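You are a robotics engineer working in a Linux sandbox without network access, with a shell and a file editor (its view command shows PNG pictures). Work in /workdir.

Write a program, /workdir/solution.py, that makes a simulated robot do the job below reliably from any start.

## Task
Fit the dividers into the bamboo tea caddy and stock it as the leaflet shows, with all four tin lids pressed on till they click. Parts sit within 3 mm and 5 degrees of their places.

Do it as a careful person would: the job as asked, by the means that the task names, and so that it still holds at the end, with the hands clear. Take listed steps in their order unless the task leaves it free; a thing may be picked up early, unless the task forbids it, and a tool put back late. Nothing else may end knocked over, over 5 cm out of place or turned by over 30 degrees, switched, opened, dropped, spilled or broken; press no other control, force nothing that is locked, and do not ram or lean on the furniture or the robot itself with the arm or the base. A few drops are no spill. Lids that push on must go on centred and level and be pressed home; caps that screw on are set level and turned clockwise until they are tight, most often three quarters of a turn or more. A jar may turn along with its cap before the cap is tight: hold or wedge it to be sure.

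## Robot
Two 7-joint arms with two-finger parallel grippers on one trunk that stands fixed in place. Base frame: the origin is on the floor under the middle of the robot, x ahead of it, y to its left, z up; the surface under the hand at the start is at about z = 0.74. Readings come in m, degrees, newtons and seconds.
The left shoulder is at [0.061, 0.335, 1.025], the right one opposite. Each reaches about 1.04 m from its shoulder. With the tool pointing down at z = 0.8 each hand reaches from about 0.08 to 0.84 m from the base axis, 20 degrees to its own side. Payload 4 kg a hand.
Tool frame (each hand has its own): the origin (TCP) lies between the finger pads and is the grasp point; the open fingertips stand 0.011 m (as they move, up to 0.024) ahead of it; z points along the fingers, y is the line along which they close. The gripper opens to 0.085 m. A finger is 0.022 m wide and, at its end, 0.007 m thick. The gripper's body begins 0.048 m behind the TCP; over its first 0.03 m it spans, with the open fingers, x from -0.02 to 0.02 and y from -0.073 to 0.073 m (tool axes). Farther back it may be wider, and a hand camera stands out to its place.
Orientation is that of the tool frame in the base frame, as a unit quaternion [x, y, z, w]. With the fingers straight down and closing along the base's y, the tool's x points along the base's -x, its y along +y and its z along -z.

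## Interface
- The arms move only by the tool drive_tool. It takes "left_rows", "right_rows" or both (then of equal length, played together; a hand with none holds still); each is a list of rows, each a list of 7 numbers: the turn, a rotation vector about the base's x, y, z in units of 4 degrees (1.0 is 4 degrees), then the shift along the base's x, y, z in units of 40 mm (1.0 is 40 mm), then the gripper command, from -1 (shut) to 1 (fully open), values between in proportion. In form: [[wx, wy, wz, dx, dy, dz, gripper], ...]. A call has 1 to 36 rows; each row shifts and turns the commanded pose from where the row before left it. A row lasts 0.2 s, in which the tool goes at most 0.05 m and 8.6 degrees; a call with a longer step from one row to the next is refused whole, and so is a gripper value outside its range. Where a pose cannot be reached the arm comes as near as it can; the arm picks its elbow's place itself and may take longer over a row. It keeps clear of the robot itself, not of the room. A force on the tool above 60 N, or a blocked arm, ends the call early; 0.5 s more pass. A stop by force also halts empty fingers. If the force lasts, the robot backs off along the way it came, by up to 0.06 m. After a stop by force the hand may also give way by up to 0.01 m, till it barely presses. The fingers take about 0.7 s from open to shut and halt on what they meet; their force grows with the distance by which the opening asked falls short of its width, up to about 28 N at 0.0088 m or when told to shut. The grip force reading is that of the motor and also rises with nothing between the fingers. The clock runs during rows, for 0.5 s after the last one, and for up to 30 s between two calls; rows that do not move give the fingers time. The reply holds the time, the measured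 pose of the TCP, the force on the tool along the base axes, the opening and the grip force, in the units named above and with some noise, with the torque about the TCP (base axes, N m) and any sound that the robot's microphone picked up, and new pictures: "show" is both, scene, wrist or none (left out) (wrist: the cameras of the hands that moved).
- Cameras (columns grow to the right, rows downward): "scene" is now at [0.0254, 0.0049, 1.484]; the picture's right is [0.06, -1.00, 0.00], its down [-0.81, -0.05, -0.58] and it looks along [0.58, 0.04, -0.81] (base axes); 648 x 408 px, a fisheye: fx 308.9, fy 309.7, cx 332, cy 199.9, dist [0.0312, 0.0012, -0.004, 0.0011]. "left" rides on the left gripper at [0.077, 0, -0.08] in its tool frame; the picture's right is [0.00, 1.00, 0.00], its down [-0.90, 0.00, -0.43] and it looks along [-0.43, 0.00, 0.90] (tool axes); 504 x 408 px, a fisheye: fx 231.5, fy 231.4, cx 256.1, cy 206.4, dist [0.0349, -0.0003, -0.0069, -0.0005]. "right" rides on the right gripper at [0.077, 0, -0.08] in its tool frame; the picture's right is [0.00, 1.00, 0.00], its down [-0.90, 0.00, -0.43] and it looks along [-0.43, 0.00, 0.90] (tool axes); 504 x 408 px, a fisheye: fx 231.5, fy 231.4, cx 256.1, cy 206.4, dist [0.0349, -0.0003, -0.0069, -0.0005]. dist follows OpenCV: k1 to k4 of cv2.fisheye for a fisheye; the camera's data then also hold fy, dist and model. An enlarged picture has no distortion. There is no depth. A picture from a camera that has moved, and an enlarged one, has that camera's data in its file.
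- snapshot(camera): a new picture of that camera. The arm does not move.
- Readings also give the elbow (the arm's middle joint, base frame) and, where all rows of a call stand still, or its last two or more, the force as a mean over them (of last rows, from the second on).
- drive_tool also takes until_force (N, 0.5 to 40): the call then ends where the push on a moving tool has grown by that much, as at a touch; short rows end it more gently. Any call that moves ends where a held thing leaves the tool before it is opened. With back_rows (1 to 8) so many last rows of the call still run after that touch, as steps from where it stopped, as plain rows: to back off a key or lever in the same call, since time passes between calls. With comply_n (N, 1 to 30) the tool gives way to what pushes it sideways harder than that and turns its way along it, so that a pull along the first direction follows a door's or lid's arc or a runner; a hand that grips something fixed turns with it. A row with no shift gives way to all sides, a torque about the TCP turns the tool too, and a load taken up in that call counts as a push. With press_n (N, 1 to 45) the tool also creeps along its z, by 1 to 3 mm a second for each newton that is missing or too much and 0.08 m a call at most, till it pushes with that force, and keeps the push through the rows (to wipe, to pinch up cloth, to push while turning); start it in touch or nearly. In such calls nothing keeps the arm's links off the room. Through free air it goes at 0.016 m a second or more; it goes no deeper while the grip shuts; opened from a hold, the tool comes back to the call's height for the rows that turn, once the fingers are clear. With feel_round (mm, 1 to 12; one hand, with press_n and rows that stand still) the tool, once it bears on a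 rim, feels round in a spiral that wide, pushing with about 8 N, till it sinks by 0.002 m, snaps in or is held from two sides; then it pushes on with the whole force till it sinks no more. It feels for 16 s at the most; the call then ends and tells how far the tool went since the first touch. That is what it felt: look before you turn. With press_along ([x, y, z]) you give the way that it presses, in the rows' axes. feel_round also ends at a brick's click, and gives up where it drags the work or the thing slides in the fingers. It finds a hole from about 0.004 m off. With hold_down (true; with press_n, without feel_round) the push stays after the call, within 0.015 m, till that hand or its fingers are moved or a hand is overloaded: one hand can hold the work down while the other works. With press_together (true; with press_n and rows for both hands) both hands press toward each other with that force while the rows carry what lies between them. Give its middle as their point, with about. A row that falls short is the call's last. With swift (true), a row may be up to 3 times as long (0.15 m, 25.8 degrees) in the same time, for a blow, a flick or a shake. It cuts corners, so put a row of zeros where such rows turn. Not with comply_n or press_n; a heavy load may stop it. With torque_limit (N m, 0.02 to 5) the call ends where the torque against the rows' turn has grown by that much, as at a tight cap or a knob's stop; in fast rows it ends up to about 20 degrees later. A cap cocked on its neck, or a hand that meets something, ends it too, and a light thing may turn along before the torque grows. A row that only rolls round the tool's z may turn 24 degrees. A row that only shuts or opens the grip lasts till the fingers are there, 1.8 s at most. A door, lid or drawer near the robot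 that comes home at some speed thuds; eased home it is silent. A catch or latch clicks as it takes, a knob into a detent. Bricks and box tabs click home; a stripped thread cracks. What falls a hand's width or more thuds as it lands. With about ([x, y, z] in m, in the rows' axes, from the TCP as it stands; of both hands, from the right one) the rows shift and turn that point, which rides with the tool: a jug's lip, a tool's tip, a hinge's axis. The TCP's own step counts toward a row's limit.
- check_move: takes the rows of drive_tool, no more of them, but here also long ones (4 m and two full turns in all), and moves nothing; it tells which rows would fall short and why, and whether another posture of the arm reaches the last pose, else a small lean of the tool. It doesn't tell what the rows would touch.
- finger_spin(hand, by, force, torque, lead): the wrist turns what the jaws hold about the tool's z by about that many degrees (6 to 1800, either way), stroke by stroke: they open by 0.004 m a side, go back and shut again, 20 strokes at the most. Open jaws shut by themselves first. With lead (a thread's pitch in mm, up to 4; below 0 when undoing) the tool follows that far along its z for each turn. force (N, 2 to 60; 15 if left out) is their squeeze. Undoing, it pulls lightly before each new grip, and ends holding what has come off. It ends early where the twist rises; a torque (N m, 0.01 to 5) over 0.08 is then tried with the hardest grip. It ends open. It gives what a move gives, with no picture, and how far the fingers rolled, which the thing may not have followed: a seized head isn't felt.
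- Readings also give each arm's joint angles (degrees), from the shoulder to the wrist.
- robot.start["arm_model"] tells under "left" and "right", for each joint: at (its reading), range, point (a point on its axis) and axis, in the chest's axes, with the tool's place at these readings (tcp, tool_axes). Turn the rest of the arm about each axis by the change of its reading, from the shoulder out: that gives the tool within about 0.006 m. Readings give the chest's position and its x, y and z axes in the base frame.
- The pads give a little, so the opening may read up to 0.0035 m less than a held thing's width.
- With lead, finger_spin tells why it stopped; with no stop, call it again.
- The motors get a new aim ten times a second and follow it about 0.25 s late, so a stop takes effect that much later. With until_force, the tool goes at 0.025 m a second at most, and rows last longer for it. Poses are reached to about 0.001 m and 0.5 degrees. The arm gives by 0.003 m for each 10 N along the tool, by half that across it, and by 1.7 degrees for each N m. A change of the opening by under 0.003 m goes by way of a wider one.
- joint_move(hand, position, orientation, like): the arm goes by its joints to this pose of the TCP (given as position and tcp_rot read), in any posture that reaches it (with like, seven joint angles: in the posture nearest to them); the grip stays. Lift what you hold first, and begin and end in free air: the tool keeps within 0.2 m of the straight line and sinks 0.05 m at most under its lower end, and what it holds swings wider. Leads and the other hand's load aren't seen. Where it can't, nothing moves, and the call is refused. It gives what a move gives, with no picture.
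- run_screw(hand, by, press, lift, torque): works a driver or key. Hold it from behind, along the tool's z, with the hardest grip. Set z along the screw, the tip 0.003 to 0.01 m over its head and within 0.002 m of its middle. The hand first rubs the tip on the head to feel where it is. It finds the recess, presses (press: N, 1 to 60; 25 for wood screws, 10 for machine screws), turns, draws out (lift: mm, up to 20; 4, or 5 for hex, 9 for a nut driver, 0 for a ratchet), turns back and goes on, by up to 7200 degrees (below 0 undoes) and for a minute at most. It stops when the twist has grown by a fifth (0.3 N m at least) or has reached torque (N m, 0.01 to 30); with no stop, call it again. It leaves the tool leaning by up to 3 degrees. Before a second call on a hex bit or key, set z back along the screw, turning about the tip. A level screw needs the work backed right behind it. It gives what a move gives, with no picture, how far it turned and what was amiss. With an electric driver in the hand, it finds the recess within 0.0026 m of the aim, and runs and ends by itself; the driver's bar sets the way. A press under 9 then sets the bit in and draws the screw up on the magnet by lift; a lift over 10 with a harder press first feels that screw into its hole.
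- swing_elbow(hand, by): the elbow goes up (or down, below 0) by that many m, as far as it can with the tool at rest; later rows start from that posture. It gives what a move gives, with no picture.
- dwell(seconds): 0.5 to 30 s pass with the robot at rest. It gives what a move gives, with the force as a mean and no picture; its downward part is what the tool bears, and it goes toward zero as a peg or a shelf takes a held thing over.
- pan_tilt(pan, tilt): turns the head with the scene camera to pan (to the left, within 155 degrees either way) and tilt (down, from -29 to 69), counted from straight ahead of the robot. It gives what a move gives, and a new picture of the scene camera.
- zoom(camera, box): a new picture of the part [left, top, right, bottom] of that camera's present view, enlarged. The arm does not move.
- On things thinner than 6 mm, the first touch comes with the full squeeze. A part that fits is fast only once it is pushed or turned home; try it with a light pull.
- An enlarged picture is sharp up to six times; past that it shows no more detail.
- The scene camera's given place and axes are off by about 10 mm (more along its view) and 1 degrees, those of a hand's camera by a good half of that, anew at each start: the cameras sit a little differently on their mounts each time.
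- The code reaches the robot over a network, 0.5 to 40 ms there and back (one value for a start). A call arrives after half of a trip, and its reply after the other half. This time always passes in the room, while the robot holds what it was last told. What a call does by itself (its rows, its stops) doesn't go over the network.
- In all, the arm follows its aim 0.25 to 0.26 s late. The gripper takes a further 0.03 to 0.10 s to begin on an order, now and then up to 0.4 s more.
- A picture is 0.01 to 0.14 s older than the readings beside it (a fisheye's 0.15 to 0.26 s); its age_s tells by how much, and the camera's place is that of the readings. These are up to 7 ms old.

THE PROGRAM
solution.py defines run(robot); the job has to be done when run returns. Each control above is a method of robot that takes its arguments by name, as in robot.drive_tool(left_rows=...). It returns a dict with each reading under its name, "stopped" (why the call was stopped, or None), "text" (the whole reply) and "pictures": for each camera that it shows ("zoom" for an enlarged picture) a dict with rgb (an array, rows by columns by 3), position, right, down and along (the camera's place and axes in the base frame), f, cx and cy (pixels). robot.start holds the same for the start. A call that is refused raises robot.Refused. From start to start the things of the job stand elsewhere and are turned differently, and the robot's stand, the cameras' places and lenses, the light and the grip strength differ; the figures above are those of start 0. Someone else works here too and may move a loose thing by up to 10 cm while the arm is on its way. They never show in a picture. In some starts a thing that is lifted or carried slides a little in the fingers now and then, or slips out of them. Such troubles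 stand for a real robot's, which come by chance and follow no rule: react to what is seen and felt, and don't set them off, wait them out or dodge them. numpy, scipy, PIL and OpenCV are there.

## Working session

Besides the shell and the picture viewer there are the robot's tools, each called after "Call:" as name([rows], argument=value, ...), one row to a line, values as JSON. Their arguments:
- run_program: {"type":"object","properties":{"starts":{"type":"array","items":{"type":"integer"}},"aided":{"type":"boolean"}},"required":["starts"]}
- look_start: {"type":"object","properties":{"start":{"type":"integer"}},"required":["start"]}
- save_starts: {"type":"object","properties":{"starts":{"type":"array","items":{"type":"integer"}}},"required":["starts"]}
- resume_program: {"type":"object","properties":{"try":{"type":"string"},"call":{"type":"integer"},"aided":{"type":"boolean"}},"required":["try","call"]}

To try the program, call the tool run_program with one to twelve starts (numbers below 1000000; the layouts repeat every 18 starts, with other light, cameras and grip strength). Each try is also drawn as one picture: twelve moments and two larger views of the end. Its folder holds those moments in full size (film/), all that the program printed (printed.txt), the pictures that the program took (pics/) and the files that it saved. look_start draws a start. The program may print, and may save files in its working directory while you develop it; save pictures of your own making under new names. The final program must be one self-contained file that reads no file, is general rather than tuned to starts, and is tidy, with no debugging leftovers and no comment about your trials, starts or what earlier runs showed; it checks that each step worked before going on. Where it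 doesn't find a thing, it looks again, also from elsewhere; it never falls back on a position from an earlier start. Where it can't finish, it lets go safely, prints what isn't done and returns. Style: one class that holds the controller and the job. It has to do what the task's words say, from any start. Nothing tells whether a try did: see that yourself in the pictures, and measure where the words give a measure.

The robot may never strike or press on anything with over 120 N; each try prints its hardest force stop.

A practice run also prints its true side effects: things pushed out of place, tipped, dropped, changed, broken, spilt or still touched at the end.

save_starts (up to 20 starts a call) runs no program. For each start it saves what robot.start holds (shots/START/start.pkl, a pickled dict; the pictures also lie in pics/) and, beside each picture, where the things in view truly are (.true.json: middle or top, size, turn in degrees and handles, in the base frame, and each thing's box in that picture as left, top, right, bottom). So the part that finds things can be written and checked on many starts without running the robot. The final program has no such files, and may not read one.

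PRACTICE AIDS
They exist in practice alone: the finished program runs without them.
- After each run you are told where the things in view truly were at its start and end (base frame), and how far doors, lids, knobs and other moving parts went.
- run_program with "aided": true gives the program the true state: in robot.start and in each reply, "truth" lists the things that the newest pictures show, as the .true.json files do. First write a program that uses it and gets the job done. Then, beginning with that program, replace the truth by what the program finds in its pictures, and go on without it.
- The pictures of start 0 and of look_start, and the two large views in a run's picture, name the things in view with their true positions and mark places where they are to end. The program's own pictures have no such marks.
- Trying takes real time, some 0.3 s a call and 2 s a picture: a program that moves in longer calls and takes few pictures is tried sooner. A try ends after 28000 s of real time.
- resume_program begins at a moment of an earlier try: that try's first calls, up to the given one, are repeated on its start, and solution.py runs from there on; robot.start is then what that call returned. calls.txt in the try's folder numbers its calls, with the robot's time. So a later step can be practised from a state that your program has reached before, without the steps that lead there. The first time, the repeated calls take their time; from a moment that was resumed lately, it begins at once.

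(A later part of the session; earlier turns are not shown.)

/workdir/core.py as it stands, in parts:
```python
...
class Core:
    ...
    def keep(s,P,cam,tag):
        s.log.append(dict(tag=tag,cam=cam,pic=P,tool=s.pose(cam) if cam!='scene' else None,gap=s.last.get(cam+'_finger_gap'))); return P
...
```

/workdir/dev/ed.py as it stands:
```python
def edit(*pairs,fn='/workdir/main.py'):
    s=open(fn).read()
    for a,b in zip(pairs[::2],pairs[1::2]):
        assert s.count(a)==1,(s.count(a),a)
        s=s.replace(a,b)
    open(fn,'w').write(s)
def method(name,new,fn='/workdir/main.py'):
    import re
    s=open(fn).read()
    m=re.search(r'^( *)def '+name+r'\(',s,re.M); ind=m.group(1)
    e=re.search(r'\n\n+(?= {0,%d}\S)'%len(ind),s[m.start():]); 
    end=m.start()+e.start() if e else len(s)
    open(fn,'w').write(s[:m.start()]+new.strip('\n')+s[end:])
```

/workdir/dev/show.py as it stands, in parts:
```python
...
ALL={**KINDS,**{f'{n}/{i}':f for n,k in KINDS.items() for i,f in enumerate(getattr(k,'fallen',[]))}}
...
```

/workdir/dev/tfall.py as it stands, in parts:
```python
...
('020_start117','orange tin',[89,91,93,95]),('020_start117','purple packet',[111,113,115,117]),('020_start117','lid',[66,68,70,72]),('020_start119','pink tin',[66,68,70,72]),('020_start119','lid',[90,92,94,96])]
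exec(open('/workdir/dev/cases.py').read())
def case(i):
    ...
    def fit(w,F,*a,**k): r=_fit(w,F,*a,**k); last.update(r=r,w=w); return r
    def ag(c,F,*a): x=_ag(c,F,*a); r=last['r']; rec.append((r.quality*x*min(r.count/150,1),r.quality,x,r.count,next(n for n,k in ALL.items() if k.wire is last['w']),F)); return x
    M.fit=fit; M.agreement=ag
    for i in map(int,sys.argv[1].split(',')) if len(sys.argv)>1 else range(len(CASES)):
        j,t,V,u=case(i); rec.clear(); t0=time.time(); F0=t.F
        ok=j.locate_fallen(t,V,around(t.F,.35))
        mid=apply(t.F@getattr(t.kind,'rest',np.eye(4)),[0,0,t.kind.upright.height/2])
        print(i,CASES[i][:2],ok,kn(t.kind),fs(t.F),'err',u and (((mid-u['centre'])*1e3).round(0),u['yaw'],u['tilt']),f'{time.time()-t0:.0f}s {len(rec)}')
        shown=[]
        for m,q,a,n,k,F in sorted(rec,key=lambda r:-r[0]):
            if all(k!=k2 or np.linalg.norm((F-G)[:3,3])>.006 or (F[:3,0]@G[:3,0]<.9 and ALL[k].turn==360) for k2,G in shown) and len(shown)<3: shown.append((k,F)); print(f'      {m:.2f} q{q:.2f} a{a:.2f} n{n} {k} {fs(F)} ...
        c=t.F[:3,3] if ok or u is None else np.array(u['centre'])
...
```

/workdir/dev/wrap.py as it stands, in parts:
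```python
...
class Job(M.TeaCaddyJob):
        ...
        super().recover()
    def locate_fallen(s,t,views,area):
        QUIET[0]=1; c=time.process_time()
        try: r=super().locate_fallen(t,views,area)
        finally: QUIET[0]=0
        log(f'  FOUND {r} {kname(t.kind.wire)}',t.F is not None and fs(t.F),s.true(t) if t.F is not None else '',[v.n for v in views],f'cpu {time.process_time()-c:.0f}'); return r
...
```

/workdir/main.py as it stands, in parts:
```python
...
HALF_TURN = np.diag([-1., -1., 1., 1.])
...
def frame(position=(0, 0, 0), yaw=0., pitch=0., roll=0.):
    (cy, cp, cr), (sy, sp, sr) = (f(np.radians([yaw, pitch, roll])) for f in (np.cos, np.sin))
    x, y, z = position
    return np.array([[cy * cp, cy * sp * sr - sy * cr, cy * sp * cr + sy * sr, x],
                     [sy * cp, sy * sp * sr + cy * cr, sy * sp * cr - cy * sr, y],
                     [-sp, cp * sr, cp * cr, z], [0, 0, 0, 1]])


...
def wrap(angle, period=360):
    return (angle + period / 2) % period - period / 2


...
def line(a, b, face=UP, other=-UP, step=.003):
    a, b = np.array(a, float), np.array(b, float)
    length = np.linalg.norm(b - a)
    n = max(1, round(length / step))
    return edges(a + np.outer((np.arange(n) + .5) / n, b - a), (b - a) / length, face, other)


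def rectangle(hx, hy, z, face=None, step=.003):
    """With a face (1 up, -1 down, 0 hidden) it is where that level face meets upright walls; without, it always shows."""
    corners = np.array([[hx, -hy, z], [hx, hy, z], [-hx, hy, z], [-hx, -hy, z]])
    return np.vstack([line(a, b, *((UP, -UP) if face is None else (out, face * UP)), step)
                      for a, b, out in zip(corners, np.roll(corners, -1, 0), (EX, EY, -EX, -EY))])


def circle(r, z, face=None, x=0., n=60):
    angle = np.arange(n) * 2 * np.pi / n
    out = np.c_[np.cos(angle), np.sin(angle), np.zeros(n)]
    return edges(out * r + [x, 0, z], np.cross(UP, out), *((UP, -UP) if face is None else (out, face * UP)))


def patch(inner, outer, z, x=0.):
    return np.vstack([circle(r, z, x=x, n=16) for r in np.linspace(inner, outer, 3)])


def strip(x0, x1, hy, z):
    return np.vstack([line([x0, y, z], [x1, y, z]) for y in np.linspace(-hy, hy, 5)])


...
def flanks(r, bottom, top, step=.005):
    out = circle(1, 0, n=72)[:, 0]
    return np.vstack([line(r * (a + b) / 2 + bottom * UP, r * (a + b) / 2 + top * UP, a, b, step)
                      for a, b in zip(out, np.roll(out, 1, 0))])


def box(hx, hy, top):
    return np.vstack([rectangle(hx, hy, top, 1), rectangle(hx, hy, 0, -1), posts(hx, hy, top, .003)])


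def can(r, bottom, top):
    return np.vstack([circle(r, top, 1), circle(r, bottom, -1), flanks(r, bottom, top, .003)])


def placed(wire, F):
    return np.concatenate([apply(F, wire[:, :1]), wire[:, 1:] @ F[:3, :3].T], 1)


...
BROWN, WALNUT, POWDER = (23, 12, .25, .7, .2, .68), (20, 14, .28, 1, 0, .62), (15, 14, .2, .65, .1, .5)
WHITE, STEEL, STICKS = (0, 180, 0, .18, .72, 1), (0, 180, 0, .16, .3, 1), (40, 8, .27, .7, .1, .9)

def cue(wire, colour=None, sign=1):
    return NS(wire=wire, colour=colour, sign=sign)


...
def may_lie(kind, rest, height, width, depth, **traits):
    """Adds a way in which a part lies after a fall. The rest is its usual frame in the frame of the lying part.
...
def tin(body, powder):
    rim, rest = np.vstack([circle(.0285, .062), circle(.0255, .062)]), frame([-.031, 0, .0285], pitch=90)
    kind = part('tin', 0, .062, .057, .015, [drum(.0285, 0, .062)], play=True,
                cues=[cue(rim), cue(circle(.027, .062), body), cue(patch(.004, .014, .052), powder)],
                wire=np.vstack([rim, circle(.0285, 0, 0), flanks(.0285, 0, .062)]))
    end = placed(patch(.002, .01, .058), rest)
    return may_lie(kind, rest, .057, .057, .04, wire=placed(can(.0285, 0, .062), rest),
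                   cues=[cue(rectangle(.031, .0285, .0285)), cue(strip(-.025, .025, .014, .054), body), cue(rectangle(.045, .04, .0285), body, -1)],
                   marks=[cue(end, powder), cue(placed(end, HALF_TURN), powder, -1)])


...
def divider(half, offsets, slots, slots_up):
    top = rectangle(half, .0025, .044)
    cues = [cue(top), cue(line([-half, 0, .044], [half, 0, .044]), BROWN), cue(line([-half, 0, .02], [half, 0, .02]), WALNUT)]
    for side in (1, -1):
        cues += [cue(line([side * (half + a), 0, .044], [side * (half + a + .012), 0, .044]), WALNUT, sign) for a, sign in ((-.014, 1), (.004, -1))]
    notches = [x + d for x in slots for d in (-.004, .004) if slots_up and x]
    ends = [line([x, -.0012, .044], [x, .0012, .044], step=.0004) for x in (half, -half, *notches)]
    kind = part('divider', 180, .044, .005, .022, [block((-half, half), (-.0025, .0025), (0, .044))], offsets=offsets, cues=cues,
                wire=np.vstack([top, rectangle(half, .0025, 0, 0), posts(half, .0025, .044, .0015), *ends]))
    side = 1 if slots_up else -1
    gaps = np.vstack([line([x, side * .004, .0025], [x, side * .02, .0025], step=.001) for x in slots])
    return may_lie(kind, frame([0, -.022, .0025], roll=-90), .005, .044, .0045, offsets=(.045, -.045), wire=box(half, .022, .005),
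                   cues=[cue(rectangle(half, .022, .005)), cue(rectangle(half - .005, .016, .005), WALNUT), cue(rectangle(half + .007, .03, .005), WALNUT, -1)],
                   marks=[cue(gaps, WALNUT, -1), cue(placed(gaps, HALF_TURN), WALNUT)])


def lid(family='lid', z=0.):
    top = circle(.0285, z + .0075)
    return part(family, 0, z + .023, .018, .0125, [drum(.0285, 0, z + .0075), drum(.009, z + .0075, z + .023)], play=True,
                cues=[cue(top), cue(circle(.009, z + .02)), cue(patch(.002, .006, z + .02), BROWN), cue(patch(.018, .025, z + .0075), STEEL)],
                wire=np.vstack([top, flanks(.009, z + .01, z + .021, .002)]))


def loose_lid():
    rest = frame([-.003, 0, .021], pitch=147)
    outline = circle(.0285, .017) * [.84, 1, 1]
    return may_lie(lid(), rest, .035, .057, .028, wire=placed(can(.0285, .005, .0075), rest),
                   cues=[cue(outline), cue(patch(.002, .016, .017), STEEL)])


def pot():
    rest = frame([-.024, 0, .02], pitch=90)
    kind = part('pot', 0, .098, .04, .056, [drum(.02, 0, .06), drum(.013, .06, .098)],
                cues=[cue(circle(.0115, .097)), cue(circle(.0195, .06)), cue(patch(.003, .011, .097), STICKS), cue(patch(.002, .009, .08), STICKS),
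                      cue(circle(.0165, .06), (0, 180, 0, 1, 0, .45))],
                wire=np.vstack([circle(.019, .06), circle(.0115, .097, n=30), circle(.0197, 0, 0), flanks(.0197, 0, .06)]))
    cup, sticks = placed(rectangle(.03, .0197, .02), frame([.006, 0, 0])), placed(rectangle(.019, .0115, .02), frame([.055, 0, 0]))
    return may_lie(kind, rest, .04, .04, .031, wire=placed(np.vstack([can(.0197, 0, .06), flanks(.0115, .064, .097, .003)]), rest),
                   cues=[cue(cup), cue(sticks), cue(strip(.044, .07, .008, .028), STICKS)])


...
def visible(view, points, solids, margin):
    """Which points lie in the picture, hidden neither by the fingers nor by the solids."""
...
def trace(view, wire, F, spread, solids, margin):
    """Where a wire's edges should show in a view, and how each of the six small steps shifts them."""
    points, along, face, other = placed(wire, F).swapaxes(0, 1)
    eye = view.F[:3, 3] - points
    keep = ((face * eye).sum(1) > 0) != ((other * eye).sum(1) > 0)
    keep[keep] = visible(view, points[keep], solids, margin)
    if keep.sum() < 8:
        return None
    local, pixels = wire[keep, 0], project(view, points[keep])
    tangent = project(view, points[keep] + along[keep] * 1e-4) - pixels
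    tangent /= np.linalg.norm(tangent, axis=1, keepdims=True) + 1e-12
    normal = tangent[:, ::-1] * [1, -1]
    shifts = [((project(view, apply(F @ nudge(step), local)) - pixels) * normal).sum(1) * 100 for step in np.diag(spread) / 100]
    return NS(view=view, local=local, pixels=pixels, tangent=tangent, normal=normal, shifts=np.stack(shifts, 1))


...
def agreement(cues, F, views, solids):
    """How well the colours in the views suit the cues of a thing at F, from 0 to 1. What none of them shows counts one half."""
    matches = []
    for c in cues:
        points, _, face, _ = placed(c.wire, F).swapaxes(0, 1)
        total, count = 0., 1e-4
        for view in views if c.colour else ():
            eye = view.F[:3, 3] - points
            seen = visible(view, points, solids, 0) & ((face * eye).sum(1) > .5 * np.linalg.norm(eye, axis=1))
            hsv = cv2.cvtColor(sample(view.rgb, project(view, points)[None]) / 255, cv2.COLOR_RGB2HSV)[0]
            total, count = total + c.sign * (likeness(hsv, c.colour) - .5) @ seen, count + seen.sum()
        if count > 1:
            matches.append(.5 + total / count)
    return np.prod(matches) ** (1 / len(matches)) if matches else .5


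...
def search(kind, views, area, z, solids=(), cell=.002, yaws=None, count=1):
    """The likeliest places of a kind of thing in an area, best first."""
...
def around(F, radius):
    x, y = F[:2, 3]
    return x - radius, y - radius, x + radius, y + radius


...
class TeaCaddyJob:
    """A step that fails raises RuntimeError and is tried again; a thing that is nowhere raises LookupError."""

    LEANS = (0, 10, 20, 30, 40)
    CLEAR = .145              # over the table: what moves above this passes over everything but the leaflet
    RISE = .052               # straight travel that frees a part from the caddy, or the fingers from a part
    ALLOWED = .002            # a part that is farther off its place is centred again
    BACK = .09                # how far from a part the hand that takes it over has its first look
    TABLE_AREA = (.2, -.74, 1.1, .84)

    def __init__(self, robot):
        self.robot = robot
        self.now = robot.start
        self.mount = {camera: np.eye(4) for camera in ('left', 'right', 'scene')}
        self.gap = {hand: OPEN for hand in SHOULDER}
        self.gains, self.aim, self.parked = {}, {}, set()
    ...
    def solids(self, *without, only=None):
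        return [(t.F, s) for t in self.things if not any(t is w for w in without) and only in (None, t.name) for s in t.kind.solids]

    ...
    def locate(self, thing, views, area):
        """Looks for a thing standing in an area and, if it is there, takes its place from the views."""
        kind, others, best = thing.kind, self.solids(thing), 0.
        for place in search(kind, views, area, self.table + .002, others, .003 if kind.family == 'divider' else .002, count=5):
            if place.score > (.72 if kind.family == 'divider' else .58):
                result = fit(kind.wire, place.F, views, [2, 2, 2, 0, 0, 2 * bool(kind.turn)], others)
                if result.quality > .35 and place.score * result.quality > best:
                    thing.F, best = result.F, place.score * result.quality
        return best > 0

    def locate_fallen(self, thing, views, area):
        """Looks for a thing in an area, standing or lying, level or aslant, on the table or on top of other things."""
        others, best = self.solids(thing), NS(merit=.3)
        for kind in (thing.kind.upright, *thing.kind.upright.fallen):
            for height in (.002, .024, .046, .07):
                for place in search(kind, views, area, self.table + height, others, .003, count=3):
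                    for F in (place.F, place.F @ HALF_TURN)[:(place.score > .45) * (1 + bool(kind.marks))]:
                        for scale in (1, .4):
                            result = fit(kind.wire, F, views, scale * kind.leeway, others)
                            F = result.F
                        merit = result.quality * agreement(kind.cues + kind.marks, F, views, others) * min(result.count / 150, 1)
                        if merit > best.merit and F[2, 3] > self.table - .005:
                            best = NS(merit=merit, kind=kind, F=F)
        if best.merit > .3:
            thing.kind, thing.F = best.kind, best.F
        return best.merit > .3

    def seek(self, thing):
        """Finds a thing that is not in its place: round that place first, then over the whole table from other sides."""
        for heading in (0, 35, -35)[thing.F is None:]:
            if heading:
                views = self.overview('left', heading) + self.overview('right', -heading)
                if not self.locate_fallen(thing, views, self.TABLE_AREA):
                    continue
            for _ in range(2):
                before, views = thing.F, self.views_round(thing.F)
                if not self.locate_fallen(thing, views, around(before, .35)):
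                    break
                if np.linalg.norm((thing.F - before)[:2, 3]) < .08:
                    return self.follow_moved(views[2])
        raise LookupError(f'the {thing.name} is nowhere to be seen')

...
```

View /workdir/tmp/a.png

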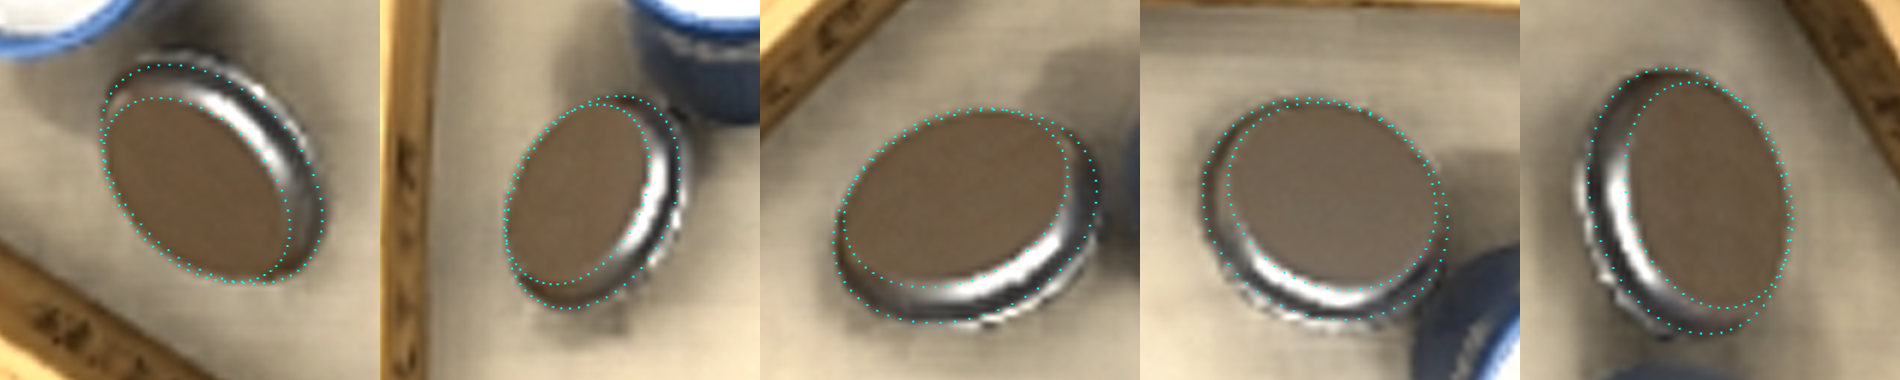

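```bash
cd /workdir && cat > /tmp/e2.py <<'E'
import sys; sys.path.insert(0,'/workdir/dev')
from ed import *
method('loose_lid','''
def loose_lid():
    rest, wire = frame([-.003, 0, .022], pitch=147), np.vstack([circle(.023, 0), circle(.028, .0055)])
    return may_lie(lid(), rest, .035, .057, .027, wire=placed(wire, rest),
                   cues=[cue(circle(.028, .017) * [.84, 1, 1]), cue(circle(.023, .022, x=-.0036) * [.84, 1, 1]), cue(patch(.002, .014, .022), MIRROR)])
''')
edit("WHITE, STEEL, STICKS = (0, 180, 0, .18, .72, 1), (0, 180, 0, .16, .3, 1), (40, 8, .27, .7, .1, .9)",
"WHITE, STEEL, MIRROR = (0, 180, 0, .18, .72, 1), (0, 180, 0, .16, .3, 1), (0, 180, 0, .45, .1, 1)\nSTICKS = (40, 8, .27, .7, .1, .9)",
"""    cup, sticks = placed(rectangle(.03, .0197, .02), frame([.006, 0, 0])), placed(rectangle(.019, .0115, .02), frame([.055, 0, 0]))
    return may_lie(kind, rest, .04, .04, .031, wire=placed(np.vstack([can(.0197, 0, .06), flanks(.0115, .064, .097, .003)]), rest),
                   cues=[cue(cup), cue(sticks), cue(strip(.044, .07, .008, .028), STICKS)])
""","""    wire = np.vstack([flanks(.0197, 0, .06, .002), circle(.0197, 0, -1), circle(.0197, .06, 0), flanks(.012, .064, .097, .002), circle(.012, .097, 1, n=30)])
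    return may_lie(kind, rest, .04, .04, .031, wire=placed(wire, rest),
                   cues=[cue(placed(rectangle(.03, .0197, .02), frame([.006, 0, 0]))), cue(strip(-.018, .03, .006, .038), STEEL),
                         cue(strip(.042, .068, .007, .029), STICKS), cue(placed(rectangle(.0185, .012, .024), frame([.0545, 0, 0])))])
""",
"""    side = 1 if slots_up else -1
    gaps = np.vstack([line([x, side * .004, .0025], [x, side * .02, .0025], step=.001) for x in slots])
""","""    sides = [line([x + d, 0, .005], [x + d, .02 if slots_up else -.02, .005], step=.0008) for x in slots for d in (-.0028, .0028)]
""","offsets=(.045, -.045), wire=box(half, .022, .005),","offsets=(.045, -.045), wire=np.vstack([box(half, .022, .005), *sides]),",
""", WALNUT, -1)],
                   marks=[cue(gaps, WALNUT, -1), cue(placed(gaps, HALF_TURN), WALNUT)])""",""", WALNUT, -1)])""",
"    end = placed(patch(.002, .01, .058), rest)\n","    end, lettering = placed(patch(.002, .01, .058), rest), strip(.016, .025, .016, .055)\n",
"marks=[cue(end, powder), cue(placed(end, HALF_TURN), powder, -1)])","marks=[cue(end, powder), cue(placed(end, HALF_TURN), powder, -1), cue(lettering, body, -1), cue(placed(lettering, HALF_TURN), body)])",
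"matches.append(.5 + total / count)","matches.append(.55 + .9 * total / count)",
"""    keep[keep] = visible(view, points[keep], solids, margin)
""","""    facing = keep.sum()
    keep[keep] = visible(view, points[keep], solids, margin)
""","shifts=np.stack(shifts, 1))","shifts=np.stack(shifts, 1), share=len(local) / facing)",
"if result.quality > .35 and place.score * result.quality > best:","if result.quality > .25 and place.score * result.quality > best:")
method('locate_fallen','''
    def locate_fallen(self, thing, views, area):
        """Looks for a thing in an area, standing or lying, level or aslant, on the table or on top of other things."""
        others, best = self.solids(thing), NS(merit=0.)
        for kind in (thing.kind.upright, *thing.kind.upright.fallen):
            for height in (.002, .024, .046, .07):
                for place in search(kind, views, area, self.table + height, others, .003, count=4):
                    ends = (place.F, place.F @ HALF_TURN) if kind.turn == 360 else (place.F,)
                    fits = [fit(kind.wire, F, views, kind.leeway, others) for F in ends]
                    result = max(fits, key=lambda f: f.quality * agreement(kind.marks, f.F, views, others))
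                    result = fit(kind.wire, result.F, views, kind.leeway / 2, others)
                    seen = min(sum(t.share for t in result.tracks) / 3, 1)
                    merit = result.quality * seen * agreement(kind.cues, result.F, views, others)
                    if merit > best.merit and result.F[2, 3] > self.table - .006:
                        best = NS(merit=merit, kind=kind, F=result.F)
        if best.merit > self.LEAST_MERIT:
            thing.kind, thing.F = best.kind, best.F
        return best.merit > self.LEAST_MERIT
''')
edit("    BACK = .09 ","    LEAST_MERIT = .3          # how well edges and colours must match for a lost part to count as found\n    BACK = .09 ")
E
python3 /tmp/e2.py && cd dev && python3 - <<'E'
from ed import *
edit("""def ag(c,F,*a): x=_ag(c,F,*a); r=last['r']; rec.append((r.quality*x*min(r.count/150,1),r.quality,x,r.count,next(n for n,k in ALL.items() if k.wire is last['w']),F)); return x""",
"""def ag(c,F,*a):
        x=_ag(c,F,*a); r=last['r']; n=next(n for n,k in ALL.items() if k.wire is last['w']); sh=sum(t.share for t in r.tracks)
        if c is ALL[n].cues: rec.append((r.quality*x*min(sh/3,1),r.quality,x,round(sh,1),n,F))
        return x""",
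"        shown=[]\n","        shown=[]; k=t.kind\n        if ok and k.turn==360: print('      flip',[(round(_fit(k.wire,G,V,[1]*6,j.solids(t)).quality,2),round(_ag(k.marks,G,V,j.solids(t)),2)) for G in (t.F,t.F@HALF_TURN)])\n",
"all(k!=k2 or np.linalg.norm((F-G)[:3,3])>.006 or (F[:3,0]@G[:3,0]<.9 and ALL[k].turn==360) for k2,G in shown) and len(shown)<3","all(k!=k2 or np.linalg.norm((F-G)[:3,3])>.006 for k2,G in shown) and len(shown)<2",
"V[:5:2]","V[2:3]",fn='tfall.py')
E
python3 tfall.py | sed 's/np.float64//g'
```

```text
0 ('021_start11', 'pink tin') True pink tin/0 [649 -551 739 | -135 -0 -0] err (array([-1.,  0., -2.]), 135.0, 90) 12s 32
      flip [((0.66), (0.52)), ((0.66), (0.3))]
      0.64 q0.66 a0.96 n5.0 pink tin/0 [649 -551 739 | -135 -0 -0]
      0.23 q0.75 a1.00 n0.9 pink tin/0 [512 -381 768 | 60 1 -0]
1 ('021_start11', 'lid') True lid/0 [380 -11 740 | 168 -0 -0] err (array([ 19., 226.,  -3.]), -90.0, 0) 7s 32
      flip [((0.73), 0.5), ((0.35), 0.5)]
      0.73 q0.73 a1.00 n4.6 lid/0 [380 -11 740 | 168 -0 -0]
      0.35 q0.44 a0.81 n3.1 lid/0 [518 -195 786 | -128 -13 -2]
2 ('021_start11', 'yellow packet') True yellow packet/0 [316 300 749 | -44 3 -0] err (array([-1., -0., -1.]), -134.0, 93) 11s 32
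      flip [((0.73), (1.0)), ((0.73), (0.35))]
      0.72 q0.73 a0.98 n4.7 yellow packet/0 [316 300 749 | -44 3 -0]
      0.38 q0.49 a0.77 n4.8 yellow packet/0 [326 290 749 | -44 3 -0]
3 ('021_start5', 'short divider') True short divider/0 [571 150 738 | 136 -1 3] err (array([ 0., -1., -1.]), 47.0, 90) 15s 32
      flip [((0.8), 0.5), ((0.63), 0.5)]
      0.76 q0.80 a0.95 n5.0 short divider/0 [571 150 738 | 136 -1 3]
      0.37 q0.44 a0.84 n5.0 short divider/0 [554 167 739 | 136 -2 0]
4 ('021_start5', 'black tin') True black tin/0 [441 -155 736 | 43 -1 -0] err (array([ 0., -1., -3.]), 134.0, 89) 12s 32
      flip [((0.63), (0.87)), ((0.63), (0.22))]
      0.52 q0.63 a0.83 n5.0 black tin/0 [441 -155 736 | 43 -1 -0]
      0.34 q0.42 a1.00 n2.4 black tin/0 [512 -343 748 | 171 5 0]
5 ('021_start5', 'lid') True lid/0 [451 130 734 | 152 33 0] err (array([-1., -2., -9.]), 136.0, 0) 6s 32
      flip [((0.47), 0.5), ((0.22), 0.5)]
      0.47 q0.47 a1.00 n5.0 lid/0 [451 130 734 | 152 33 0]
      0.46 q0.46 a1.00 n5.0 lid/0 [450 140 734 | -140 31 0]
6 ('021_start9', 'long divider') True long divider/0 [714 462 746 | 169 0 19] err (array([ 0., -0., -1.]), -11.0, 72) 29s 32
      flip [((0.79), 0.5), ((0.57), 0.5)]
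      0.70 q0.79 a0.89 n5.0 long divider/0 [714 462 746 | 169 0 19]
      0.45 q0.58 a0.79 n4.9 long divider/0 [647 475 745 | 169 1 18]
7 ('021_start9', 'blue tin') True blue tin/0 [460 -140 737 | -150 -0 -0] err (array([-1.,  1., -3.]), -59.0, 90) 11s 32
      flip [((0.69), (0.8)), ((0.69), (0.22))]
      0.65 q0.69 a0.94 n5.0 blue tin/0 [460 -140 737 | -150 -0 -0]
      0.18 q0.42 a1.00 n1.3 blue tin/0 [400 164 789 | -173 -6 -0]
8 ('021_start9', 'stirrer pot') True stirrer pot/0 [726 269 739 | 144 -1 -0] err (array([-1., -0., -1.]), 54.0, 90) 12s 32
      flip [((0.51), 0.5), ((0.29), 0.5)]
      0.47 q0.51 a0.91 n5.0 stirrer pot/0 [726 269 739 | 144 -1 -0]
      0.33 q0.35 a0.93 n5.0 stirrer pot/0 [729 274 737 | 142 -2 0]
9 ('020_start117', 'orange tin') True orange tin/0 [391 578 739 | 116 2 -0] err (array([-1.,  1., -1.]), 27.0, 90) 10s 32
      flip [((0.56), (0.71)), ((0.56), (0.27))]
      0.50 q0.56 a0.89 n3.0 orange tin/0 [391 578 739 | 116 2 -0]
      0.16 q0.52 a1.00 n0.9 orange tin/0 [593 257 747 | 1 -1 0]
10 ('020_start117', 'purple packet') True purple packet/0 [503 -235 749 | 87 -4 0] err (array([-1.,  1., -0.]), -90.0, 86) 10s 32
      flip [((0.74), (1.0)), ((0.74), (0.37))]
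      0.74 q0.74 a1.00 n3.3 purple packet/0 [503 -235 749 | 87 -4 0]
      0.09 q0.33 a0.41 n1.9 purple packet [452 -212 807 | 84 4 4]
11 ('020_start117', 'lid') True lid [570 560 740 | 0 2 2] err (array([213., 797.,  -3.]), -90.0, 0) 5s 32
      0.60 q0.62 a0.97 n3.2 lid [570 560 740 | 0 2 2]
      0.37 q0.55 a1.00 n2.0 lid/0 [429 224 728 | 88 -17 1]
12 ('020_start119', 'pink tin') True pink tin [359 -486 741 | -0 1 -0] err (array([1., 2., 1.]), -142.0, 0) 11s 32
      0.48 q0.56 a0.99 n2.6 pink tin [359 -486 741 | -0 1 -0]
      0.14 q0.27 a0.55 n2.8 pink tin [375 -471 781 | 0 -1 -1]
13 ('020_start119', 'lid') True lid [664 261 740 | 0 1 3] err (array([306., 498.,  -4.]), -90.0, 0) 5s 32
      0.71 q0.71 a1.00 n3.0 lid [664 261 740 | 0 1 3]
      0.18 q0.49 a1.00 n1.1 lid/0 [444 470 817 | -90 -1 0]
```

```bash
cd /workdir && cat > /tmp/e3.py <<'E'
import sys; sys.path.insert(0,'/workdir/dev')
from ed import *
edit("fits = [fit(kind.wire, F, views, kind.leeway, others) for F in ends]","fits = [fit(kind.wire, F, views, kind.leeway, others, .005) for F in ends]",
"views, kind.leeway / 2, others)","views, kind.leeway / 2, others, .005)",
"    def locate_fallen(self, thing, views, area):","    def locate_fallen(self, thing, views, area, least):",
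"others, best = self.solids(thing), NS(merit=0.)","others, best = self.solids(thing), least",
"""                    if merit > best.merit and result.F[2, 3] > self.table - .006:
                        best = NS(merit=merit, kind=kind, F=result.F)
        if best.merit > self.LEAST_MERIT:
            thing.kind, thing.F = best.kind, best.F
        return best.merit > self.LEAST_MERIT
""","""                    if merit > best and result.F[2, 3] > self.table - .006:
                        best, thing.kind, thing.F = merit, kind, result.F
        return best > least
""","    LEAST_MERIT = .3          # how well edges and colours must match for a lost part to count as found\n","",
"for heading in (0, 35, -35)[thing.F is None:]:","for heading, least in ((0, .42), (35, .36), (-35, .28))[thing.F is None:]:",
"self.locate_fallen(thing, views, self.TABLE_AREA)","self.locate_fallen(thing, views, self.TABLE_AREA, .15)",
"self.locate_fallen(thing, views, around(before, .35))","self.locate_fallen(thing, views, around(before, .35), least)")
edit("def locate_fallen(s,t,views,area):","def locate_fallen(s,t,views,*a):","super().locate_fallen(t,views,area)","super().locate_fallen(t,views,*a)",fn='/workdir/dev/wrap.py')
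edit("around(t.F,.35))","around(t.F,.35),.28)",fn='/workdir/dev/tfall.py')
E
python3 /tmp/e3.py && cd dev && python3 tfall.py 1,5,4 | sed 's/np.float64//g'
```

```text
1 ('021_start11', 'lid') True lid/0 [380 -11 740 | 168 -0 0] err (array([ 19., 226.,  -3.]), -90.0, 0) 7s 32
      flip [((0.73), 0.5), ((0.35), 0.5)]
      0.74 q0.74 a1.00 n4.3 lid/0 [380 -11 740 | 168 -0 0]
      0.39 q0.39 a0.99 n3.5 lid/0 [350 141 737 | 88 15 0]
5 ('021_start5', 'lid') True lid/0 [662 -56 773 | 176 -3 0] err (array([ 215., -192.,   33.]), 136.0, 0) 6s 32
      flip [((0.51), 0.5), ((0.24), 0.5)]
      0.39 q0.51 a1.00 n2.3 lid/0 [662 -56 773 | 176 -3 0]
      0.33 q0.33 a1.00 n3.9 lid/0 [433 139 737 | -29 17 -0]
4 ('021_start5', 'black tin') True black tin/0 [441 -155 736 | 43 -1 -0] err (array([ 0., -1., -3.]), 134.0, 89) 11s 32
      flip [((0.63), (0.87)), ((0.63), (0.22))]
      0.52 q0.63 a0.83 n5.0 black tin/0 [441 -155 736 | 43 -1 -0]
      0.21 q0.48 a1.00 n1.3 black tin/0 [511 -345 743 | 171 1 0]
```

Call:
run_program(starts=[5,9,11,16], aided=true)

```text
start 5: the program ran to its end; ended at 687 s after 253 calls; force stops 0; side effects: tea whitener lid on the floor; picture: runs/022_start5/film.png
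truly, at the start (base frame, m): bamboo tea caddy middle [0.531, -0.005, 0.762], turned -2.0 degrees; long divider middle [0.518, 0.451, 0.766], turned 1.0 degrees; short divider middle [0.519, 0.413, 0.766], turned -89.0 degrees; short divider middle [0.52, 0.375, 0.766], turned -89.0 degrees; short divider middle [0.521, 0.337, 0.766], turned -89.0 degrees; black coffee tin middle [0.385, -0.137, 0.771], turned -16.0 degrees; blue sugar tin middle [0.676, -0.148, 0.771], turned -6.0 degrees; orange cocoa tin middle [0.573, -0.139, 0.771], turned 76.0 degrees; pink whitener tin middle [0.409, -0.388, 0.775], turned 40.0 degrees; red tea packet middle [0.509, -0.354, 0.801], turned -9.0 degrees; green tea packet middle [0.749, -0.306, 0.797], turned -139.0 degrees; yellow tea packet middle [0.599, 0.269, 0.801], turned -160.0 degrees; purple tea packet middle [0.621, -0.266, 0.801], turned 85.0 degrees; stirrer pot middle [0.797, 0.312, 0.789], turned -165.0 degrees; tin lid middle [0.604, -0.489, 0.752], turned 72.0 degrees; tin lid middle [0.408, -0.237, 0.755], turned -90.0 degrees
truly, at the end (base frame, m): bamboo tea caddy middle [0.531, -0.004, 0.762], turned -2.0 degrees; long divider middle [0.518, 0.451, 0.766], turned 1.0 degrees; short divider middle [0.519, 0.413, 0.766], turned -89.0 degrees; short divider middle [0.52, 0.375, 0.766], turned -89.0 degrees; short divider middle [0.434, 0.0, 0.77], turned -2.0 degrees; black coffee tin middle [0.438, -0.119, 0.771], turned -19.0 degrees; blue sugar tin middle [0.676, -0.148, 0.771], turned -6.0 degrees; orange cocoa tin middle [0.573, -0.139, 0.771], turned 76.0 degrees; pink whitener tin middle [0.409, -0.388, 0.775], turned 40.0 degrees; red tea packet middle [0.509, -0.354, 0.801], turned -9.0 degrees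; green tea packet middle [0.749, -0.306, 0.797], turned -139.0 degrees; yellow tea packet middle [0.599, 0.269, 0.801], turned -160.0 degrees; purple tea packet middle [0.621, -0.266, 0.801], turned 85.0 degrees; stirrer pot middle [0.797, 0.312, 0.789], turned -165.0 degrees; tin lid middle [0.604, -0.489, 0.752], turned 72.0 degrees; tin lid middle [0.408, -0.237, 0.755], turned -90.0 degrees
Trying again: the black tin is no longer under the hand.
Trying again: something has been moved.
Trying again: the black tin slipped out of the fingers.

start 9: the program ran to its end; ended at 581 s after 222 calls; force stops 0; side effects: none; picture: runs/022_start9/film.png
truly, at the start (base frame, m): bamboo tea caddy middle [0.47, 0.048, 0.762], turned 167.0 degrees; long divider middle [0.475, 0.438, 0.766], turned 0.0 degrees; short divider middle [0.475, 0.4, 0.766], turned -90.0 degrees; short divider middle [0.475, 0.362, 0.766], turned -90.0 degrees; short divider middle [0.475, 0.324, 0.766], turned -90.0 degrees; black coffee tin middle [0.4, -0.529, 0.771], turned 40.0 degrees; blue sugar tin middle [0.487, -0.127, 0.771], turned -17.0 degrees; orange cocoa tin middle [0.447, -0.279, 0.775], turned -86.0 degrees; pink whitener tin middle [0.311, -0.152, 0.771], turned -53.0 degrees; red tea packet middle [0.423, -0.392, 0.801], turned 92.0 degrees; green tea packet middle [0.76, -0.349, 0.797], turned -62.0 degrees; yellow tea packet middle [0.593, 0.257, 0.801], turned -90.0 degrees; purple tea packet middle [0.591, -0.526, 0.797], turned 179.0 degrees; stirrer pot middle [0.794, 0.359, 0.789], turned -85.0 degrees; tin lid middle [0.346, -0.318, 0.756], turned -177.0 degrees; tin lid middle [0.358, -0.237, 0.755], turned -90.0 degrees
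truly, at the end (base frame, m): bamboo tea caddy middle [0.472, 0.049, 0.762], turned 167.0 degrees; long divider middle [0.5, 0.042, 0.77], turned -13.0 degrees; short divider middle [0.475, 0.4, 0.766], turned -90.0 degrees; short divider middle [0.475, 0.362, 0.766], turned -90.0 degrees; short divider middle [0.475, 0.324, 0.766], turned -90.0 degrees; black coffee tin middle [0.4, -0.529, 0.771], turned 40.0 degrees; blue sugar tin middle [0.541, 0.068, 0.779], turned -85.0 degrees; orange cocoa tin middle [0.447, -0.279, 0.775], turned -86.0 degrees; pink whitener tin middle [0.311, -0.152, 0.771], turned -53.0 degrees; red tea packet middle [0.423, -0.392, 0.801], turned 92.0 degrees; green tea packet middle [0.76, -0.349, 0.797], turned -62.0 degrees; yellow tea packet middle [0.593, 0.257, 0.801], turned -90.0 degrees; purple tea packet middle [0.591, -0.526, 0.797], turned 179.0 degrees; stirrer pot middle [0.33, 0.082, 0.797], turned 179.0 degrees; tin lid middle [0.346, -0.318, 0.756], turned -177.0 degrees; tin lid middle [0.358, -0.237, 0.755], turned -90.0 degrees

start 11: the program ran to its end; ended at 685 s after 267 calls; force stops 0; side effects: none; picture: runs/022_start11/film.png
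truly, at the start (base frame, m): bamboo tea caddy middle [0.502, -0.001, 0.762], turned -91.0 degrees; long divider middle [0.446, 0.446, 0.766], turned 0.0 degrees; short divider middle [0.446, 0.408, 0.766], turned -90.0 degrees; short divider middle [0.445, 0.37, 0.766], turned -90.0 degrees; short divider middle [0.445, 0.332, 0.766], turned -90.0 degrees; black coffee tin middle [0.769, -0.36, 0.771], turned 77.0 degrees; blue sugar tin middle [0.343, -0.061, 0.771], turned -46.0 degrees; orange cocoa tin middle [0.437, -0.281, 0.775], turned -113.0 degrees; pink whitener tin middle [0.674, -0.527, 0.771], turned -47.0 degrees; red tea packet middle [0.43, -0.396, 0.801], turned -7.0 degrees; green tea packet middle [0.515, -0.387, 0.801], turned 161.0 degrees; yellow tea packet middle [0.326, 0.363, 0.801], turned -105.0 degrees; purple tea packet middle [0.557, -0.238, 0.801], turned 50.0 degrees; stirrer pot middle [0.625, 0.145, 0.789], turned 83.0 degrees; tin lid middle [0.347, -0.313, 0.755], turned 102.0 degrees; tin lid middle [0.358, -0.237, 0.755], turned -90.0 degrees
truly, at the end (base frame, m): bamboo tea caddy middle [0.502, -0.001, 0.762], turned -91.0 degrees; long divider middle [0.446, 0.446, 0.766], turned 0.0 degrees; short divider middle [0.446, 0.408, 0.766], turned -90.0 degrees; short divider middle [0.445, 0.37, 0.766], turned -90.0 degrees; short divider middle [0.447, 0.332, 0.766], turned -90.0 degrees; black coffee tin middle [0.769, -0.36, 0.771], turned 77.0 degrees; blue sugar tin middle [0.343, -0.061, 0.771], turned -46.0 degrees; orange cocoa tin middle [0.437, -0.281, 0.775], turned -113.0 degrees; pink whitener tin middle [0.464, -0.075, 0.779], turned 96.0 degrees; red tea packet middle [0.43, -0.396, 0.801], turned -7.0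 degrees; green tea packet middle [0.515, -0.387, 0.801], turned 161.0 degrees; yellow tea packet middle [0.536, -0.008, 0.805], turned 89.0 degrees; purple tea packet middle [0.557, -0.238, 0.801], turned 50.0 degrees; stirrer pot middle [0.625, 0.145, 0.789], turned 83.0 degrees; tin lid middle [0.347, -0.313, 0.755], turned 102.0 degrees; tin lid middle [0.358, -0.237, 0.755], turned -90.0 degrees
Trying again: the pink tin is no longer under the hand.
Trying again: something has been moved.
Trying again: something has been moved.

start 16: the program ran to its end; ended at 829 s after 308 calls; force stops 0; side effects: none; picture: runs/022_start16/film.png
truly, at the start (base frame, m): bamboo tea caddy middle [0.59, -0.038, 0.762], turned -93.0 degrees; long divider middle [0.575, 0.388, 0.766], turned 0.0 degrees; short divider middle [0.575, 0.35, 0.766], turned -90.0 degrees; short divider middle [0.575, 0.312, 0.766], turned -90.0 degrees; short divider middle [0.575, 0.274, 0.766], turned -90.0 degrees; black coffee tin middle [0.488, -0.541, 0.771], turned 8.0 degrees; blue sugar tin middle [0.598, -0.462, 0.775], turned 90.0 degrees; orange cocoa tin middle [0.592, -0.379, 0.775], turned 66.0 degrees; pink whitener tin middle [0.726, -0.557, 0.771], turned -160.0 degrees; red tea packet middle [0.807, -0.416, 0.797], turned 166.0 degrees; green tea packet middle [0.688, -0.392, 0.801], turned -180.0 degrees; yellow tea packet middle [0.648, 0.217, 0.801], turned -157.0 degrees; purple tea packet middle [0.68, -0.283, 0.801], turned -90.0 degrees; stirrer pot middle [0.701, 0.444, 0.789], turned 15.0 degrees; tin lid middle [0.551, -0.284, 0.755], turned -165.0 degrees; tin lid middle [0.448, -0.18, 0.752], turned 97.0 degrees
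truly, at the end (base frame, m): bamboo tea caddy middle [0.59, -0.038, 0.762], turned -93.0 degrees; long divider middle [0.575, 0.386, 0.766], turned 0.0 degrees; short divider middle [0.575, 0.35, 0.766], turned -90.0 degrees; short divider middle [0.575, 0.312, 0.766], turned -90.0 degrees; short divider middle [0.575, 0.274, 0.766], turned -90.0 degrees; black coffee tin middle [0.488, -0.541, 0.771], turned 8.0 degrees; blue sugar tin middle [0.598, -0.463, 0.775], turned 91.0 degrees; orange cocoa tin middle [0.556, -0.042, 0.779], turned -87.0 degrees; pink whitener tin middle [0.726, -0.557, 0.771], turned -160.0 degrees; red tea packet middle [0.632, 0.092, 0.805], turned -2.0 degrees; green tea packet middle [0.675, -0.383, 0.801], turned 177.0 degrees; yellow tea packet middle [0.648, 0.217, 0.801], turned -157.0 degrees; purple tea packet middle [0.68, -0.283, 0.801], turned -90.0 degrees; stirrer pot middle [0.699, 0.41, 0.785], turned -32.0 degrees; tin lid middle [0.551, -0.284, 0.755], turned -165.0 degrees; tin lid middle [0.448, -0.18, 0.752], turned 97.0 degrees
Trying again: something has been moved.
```

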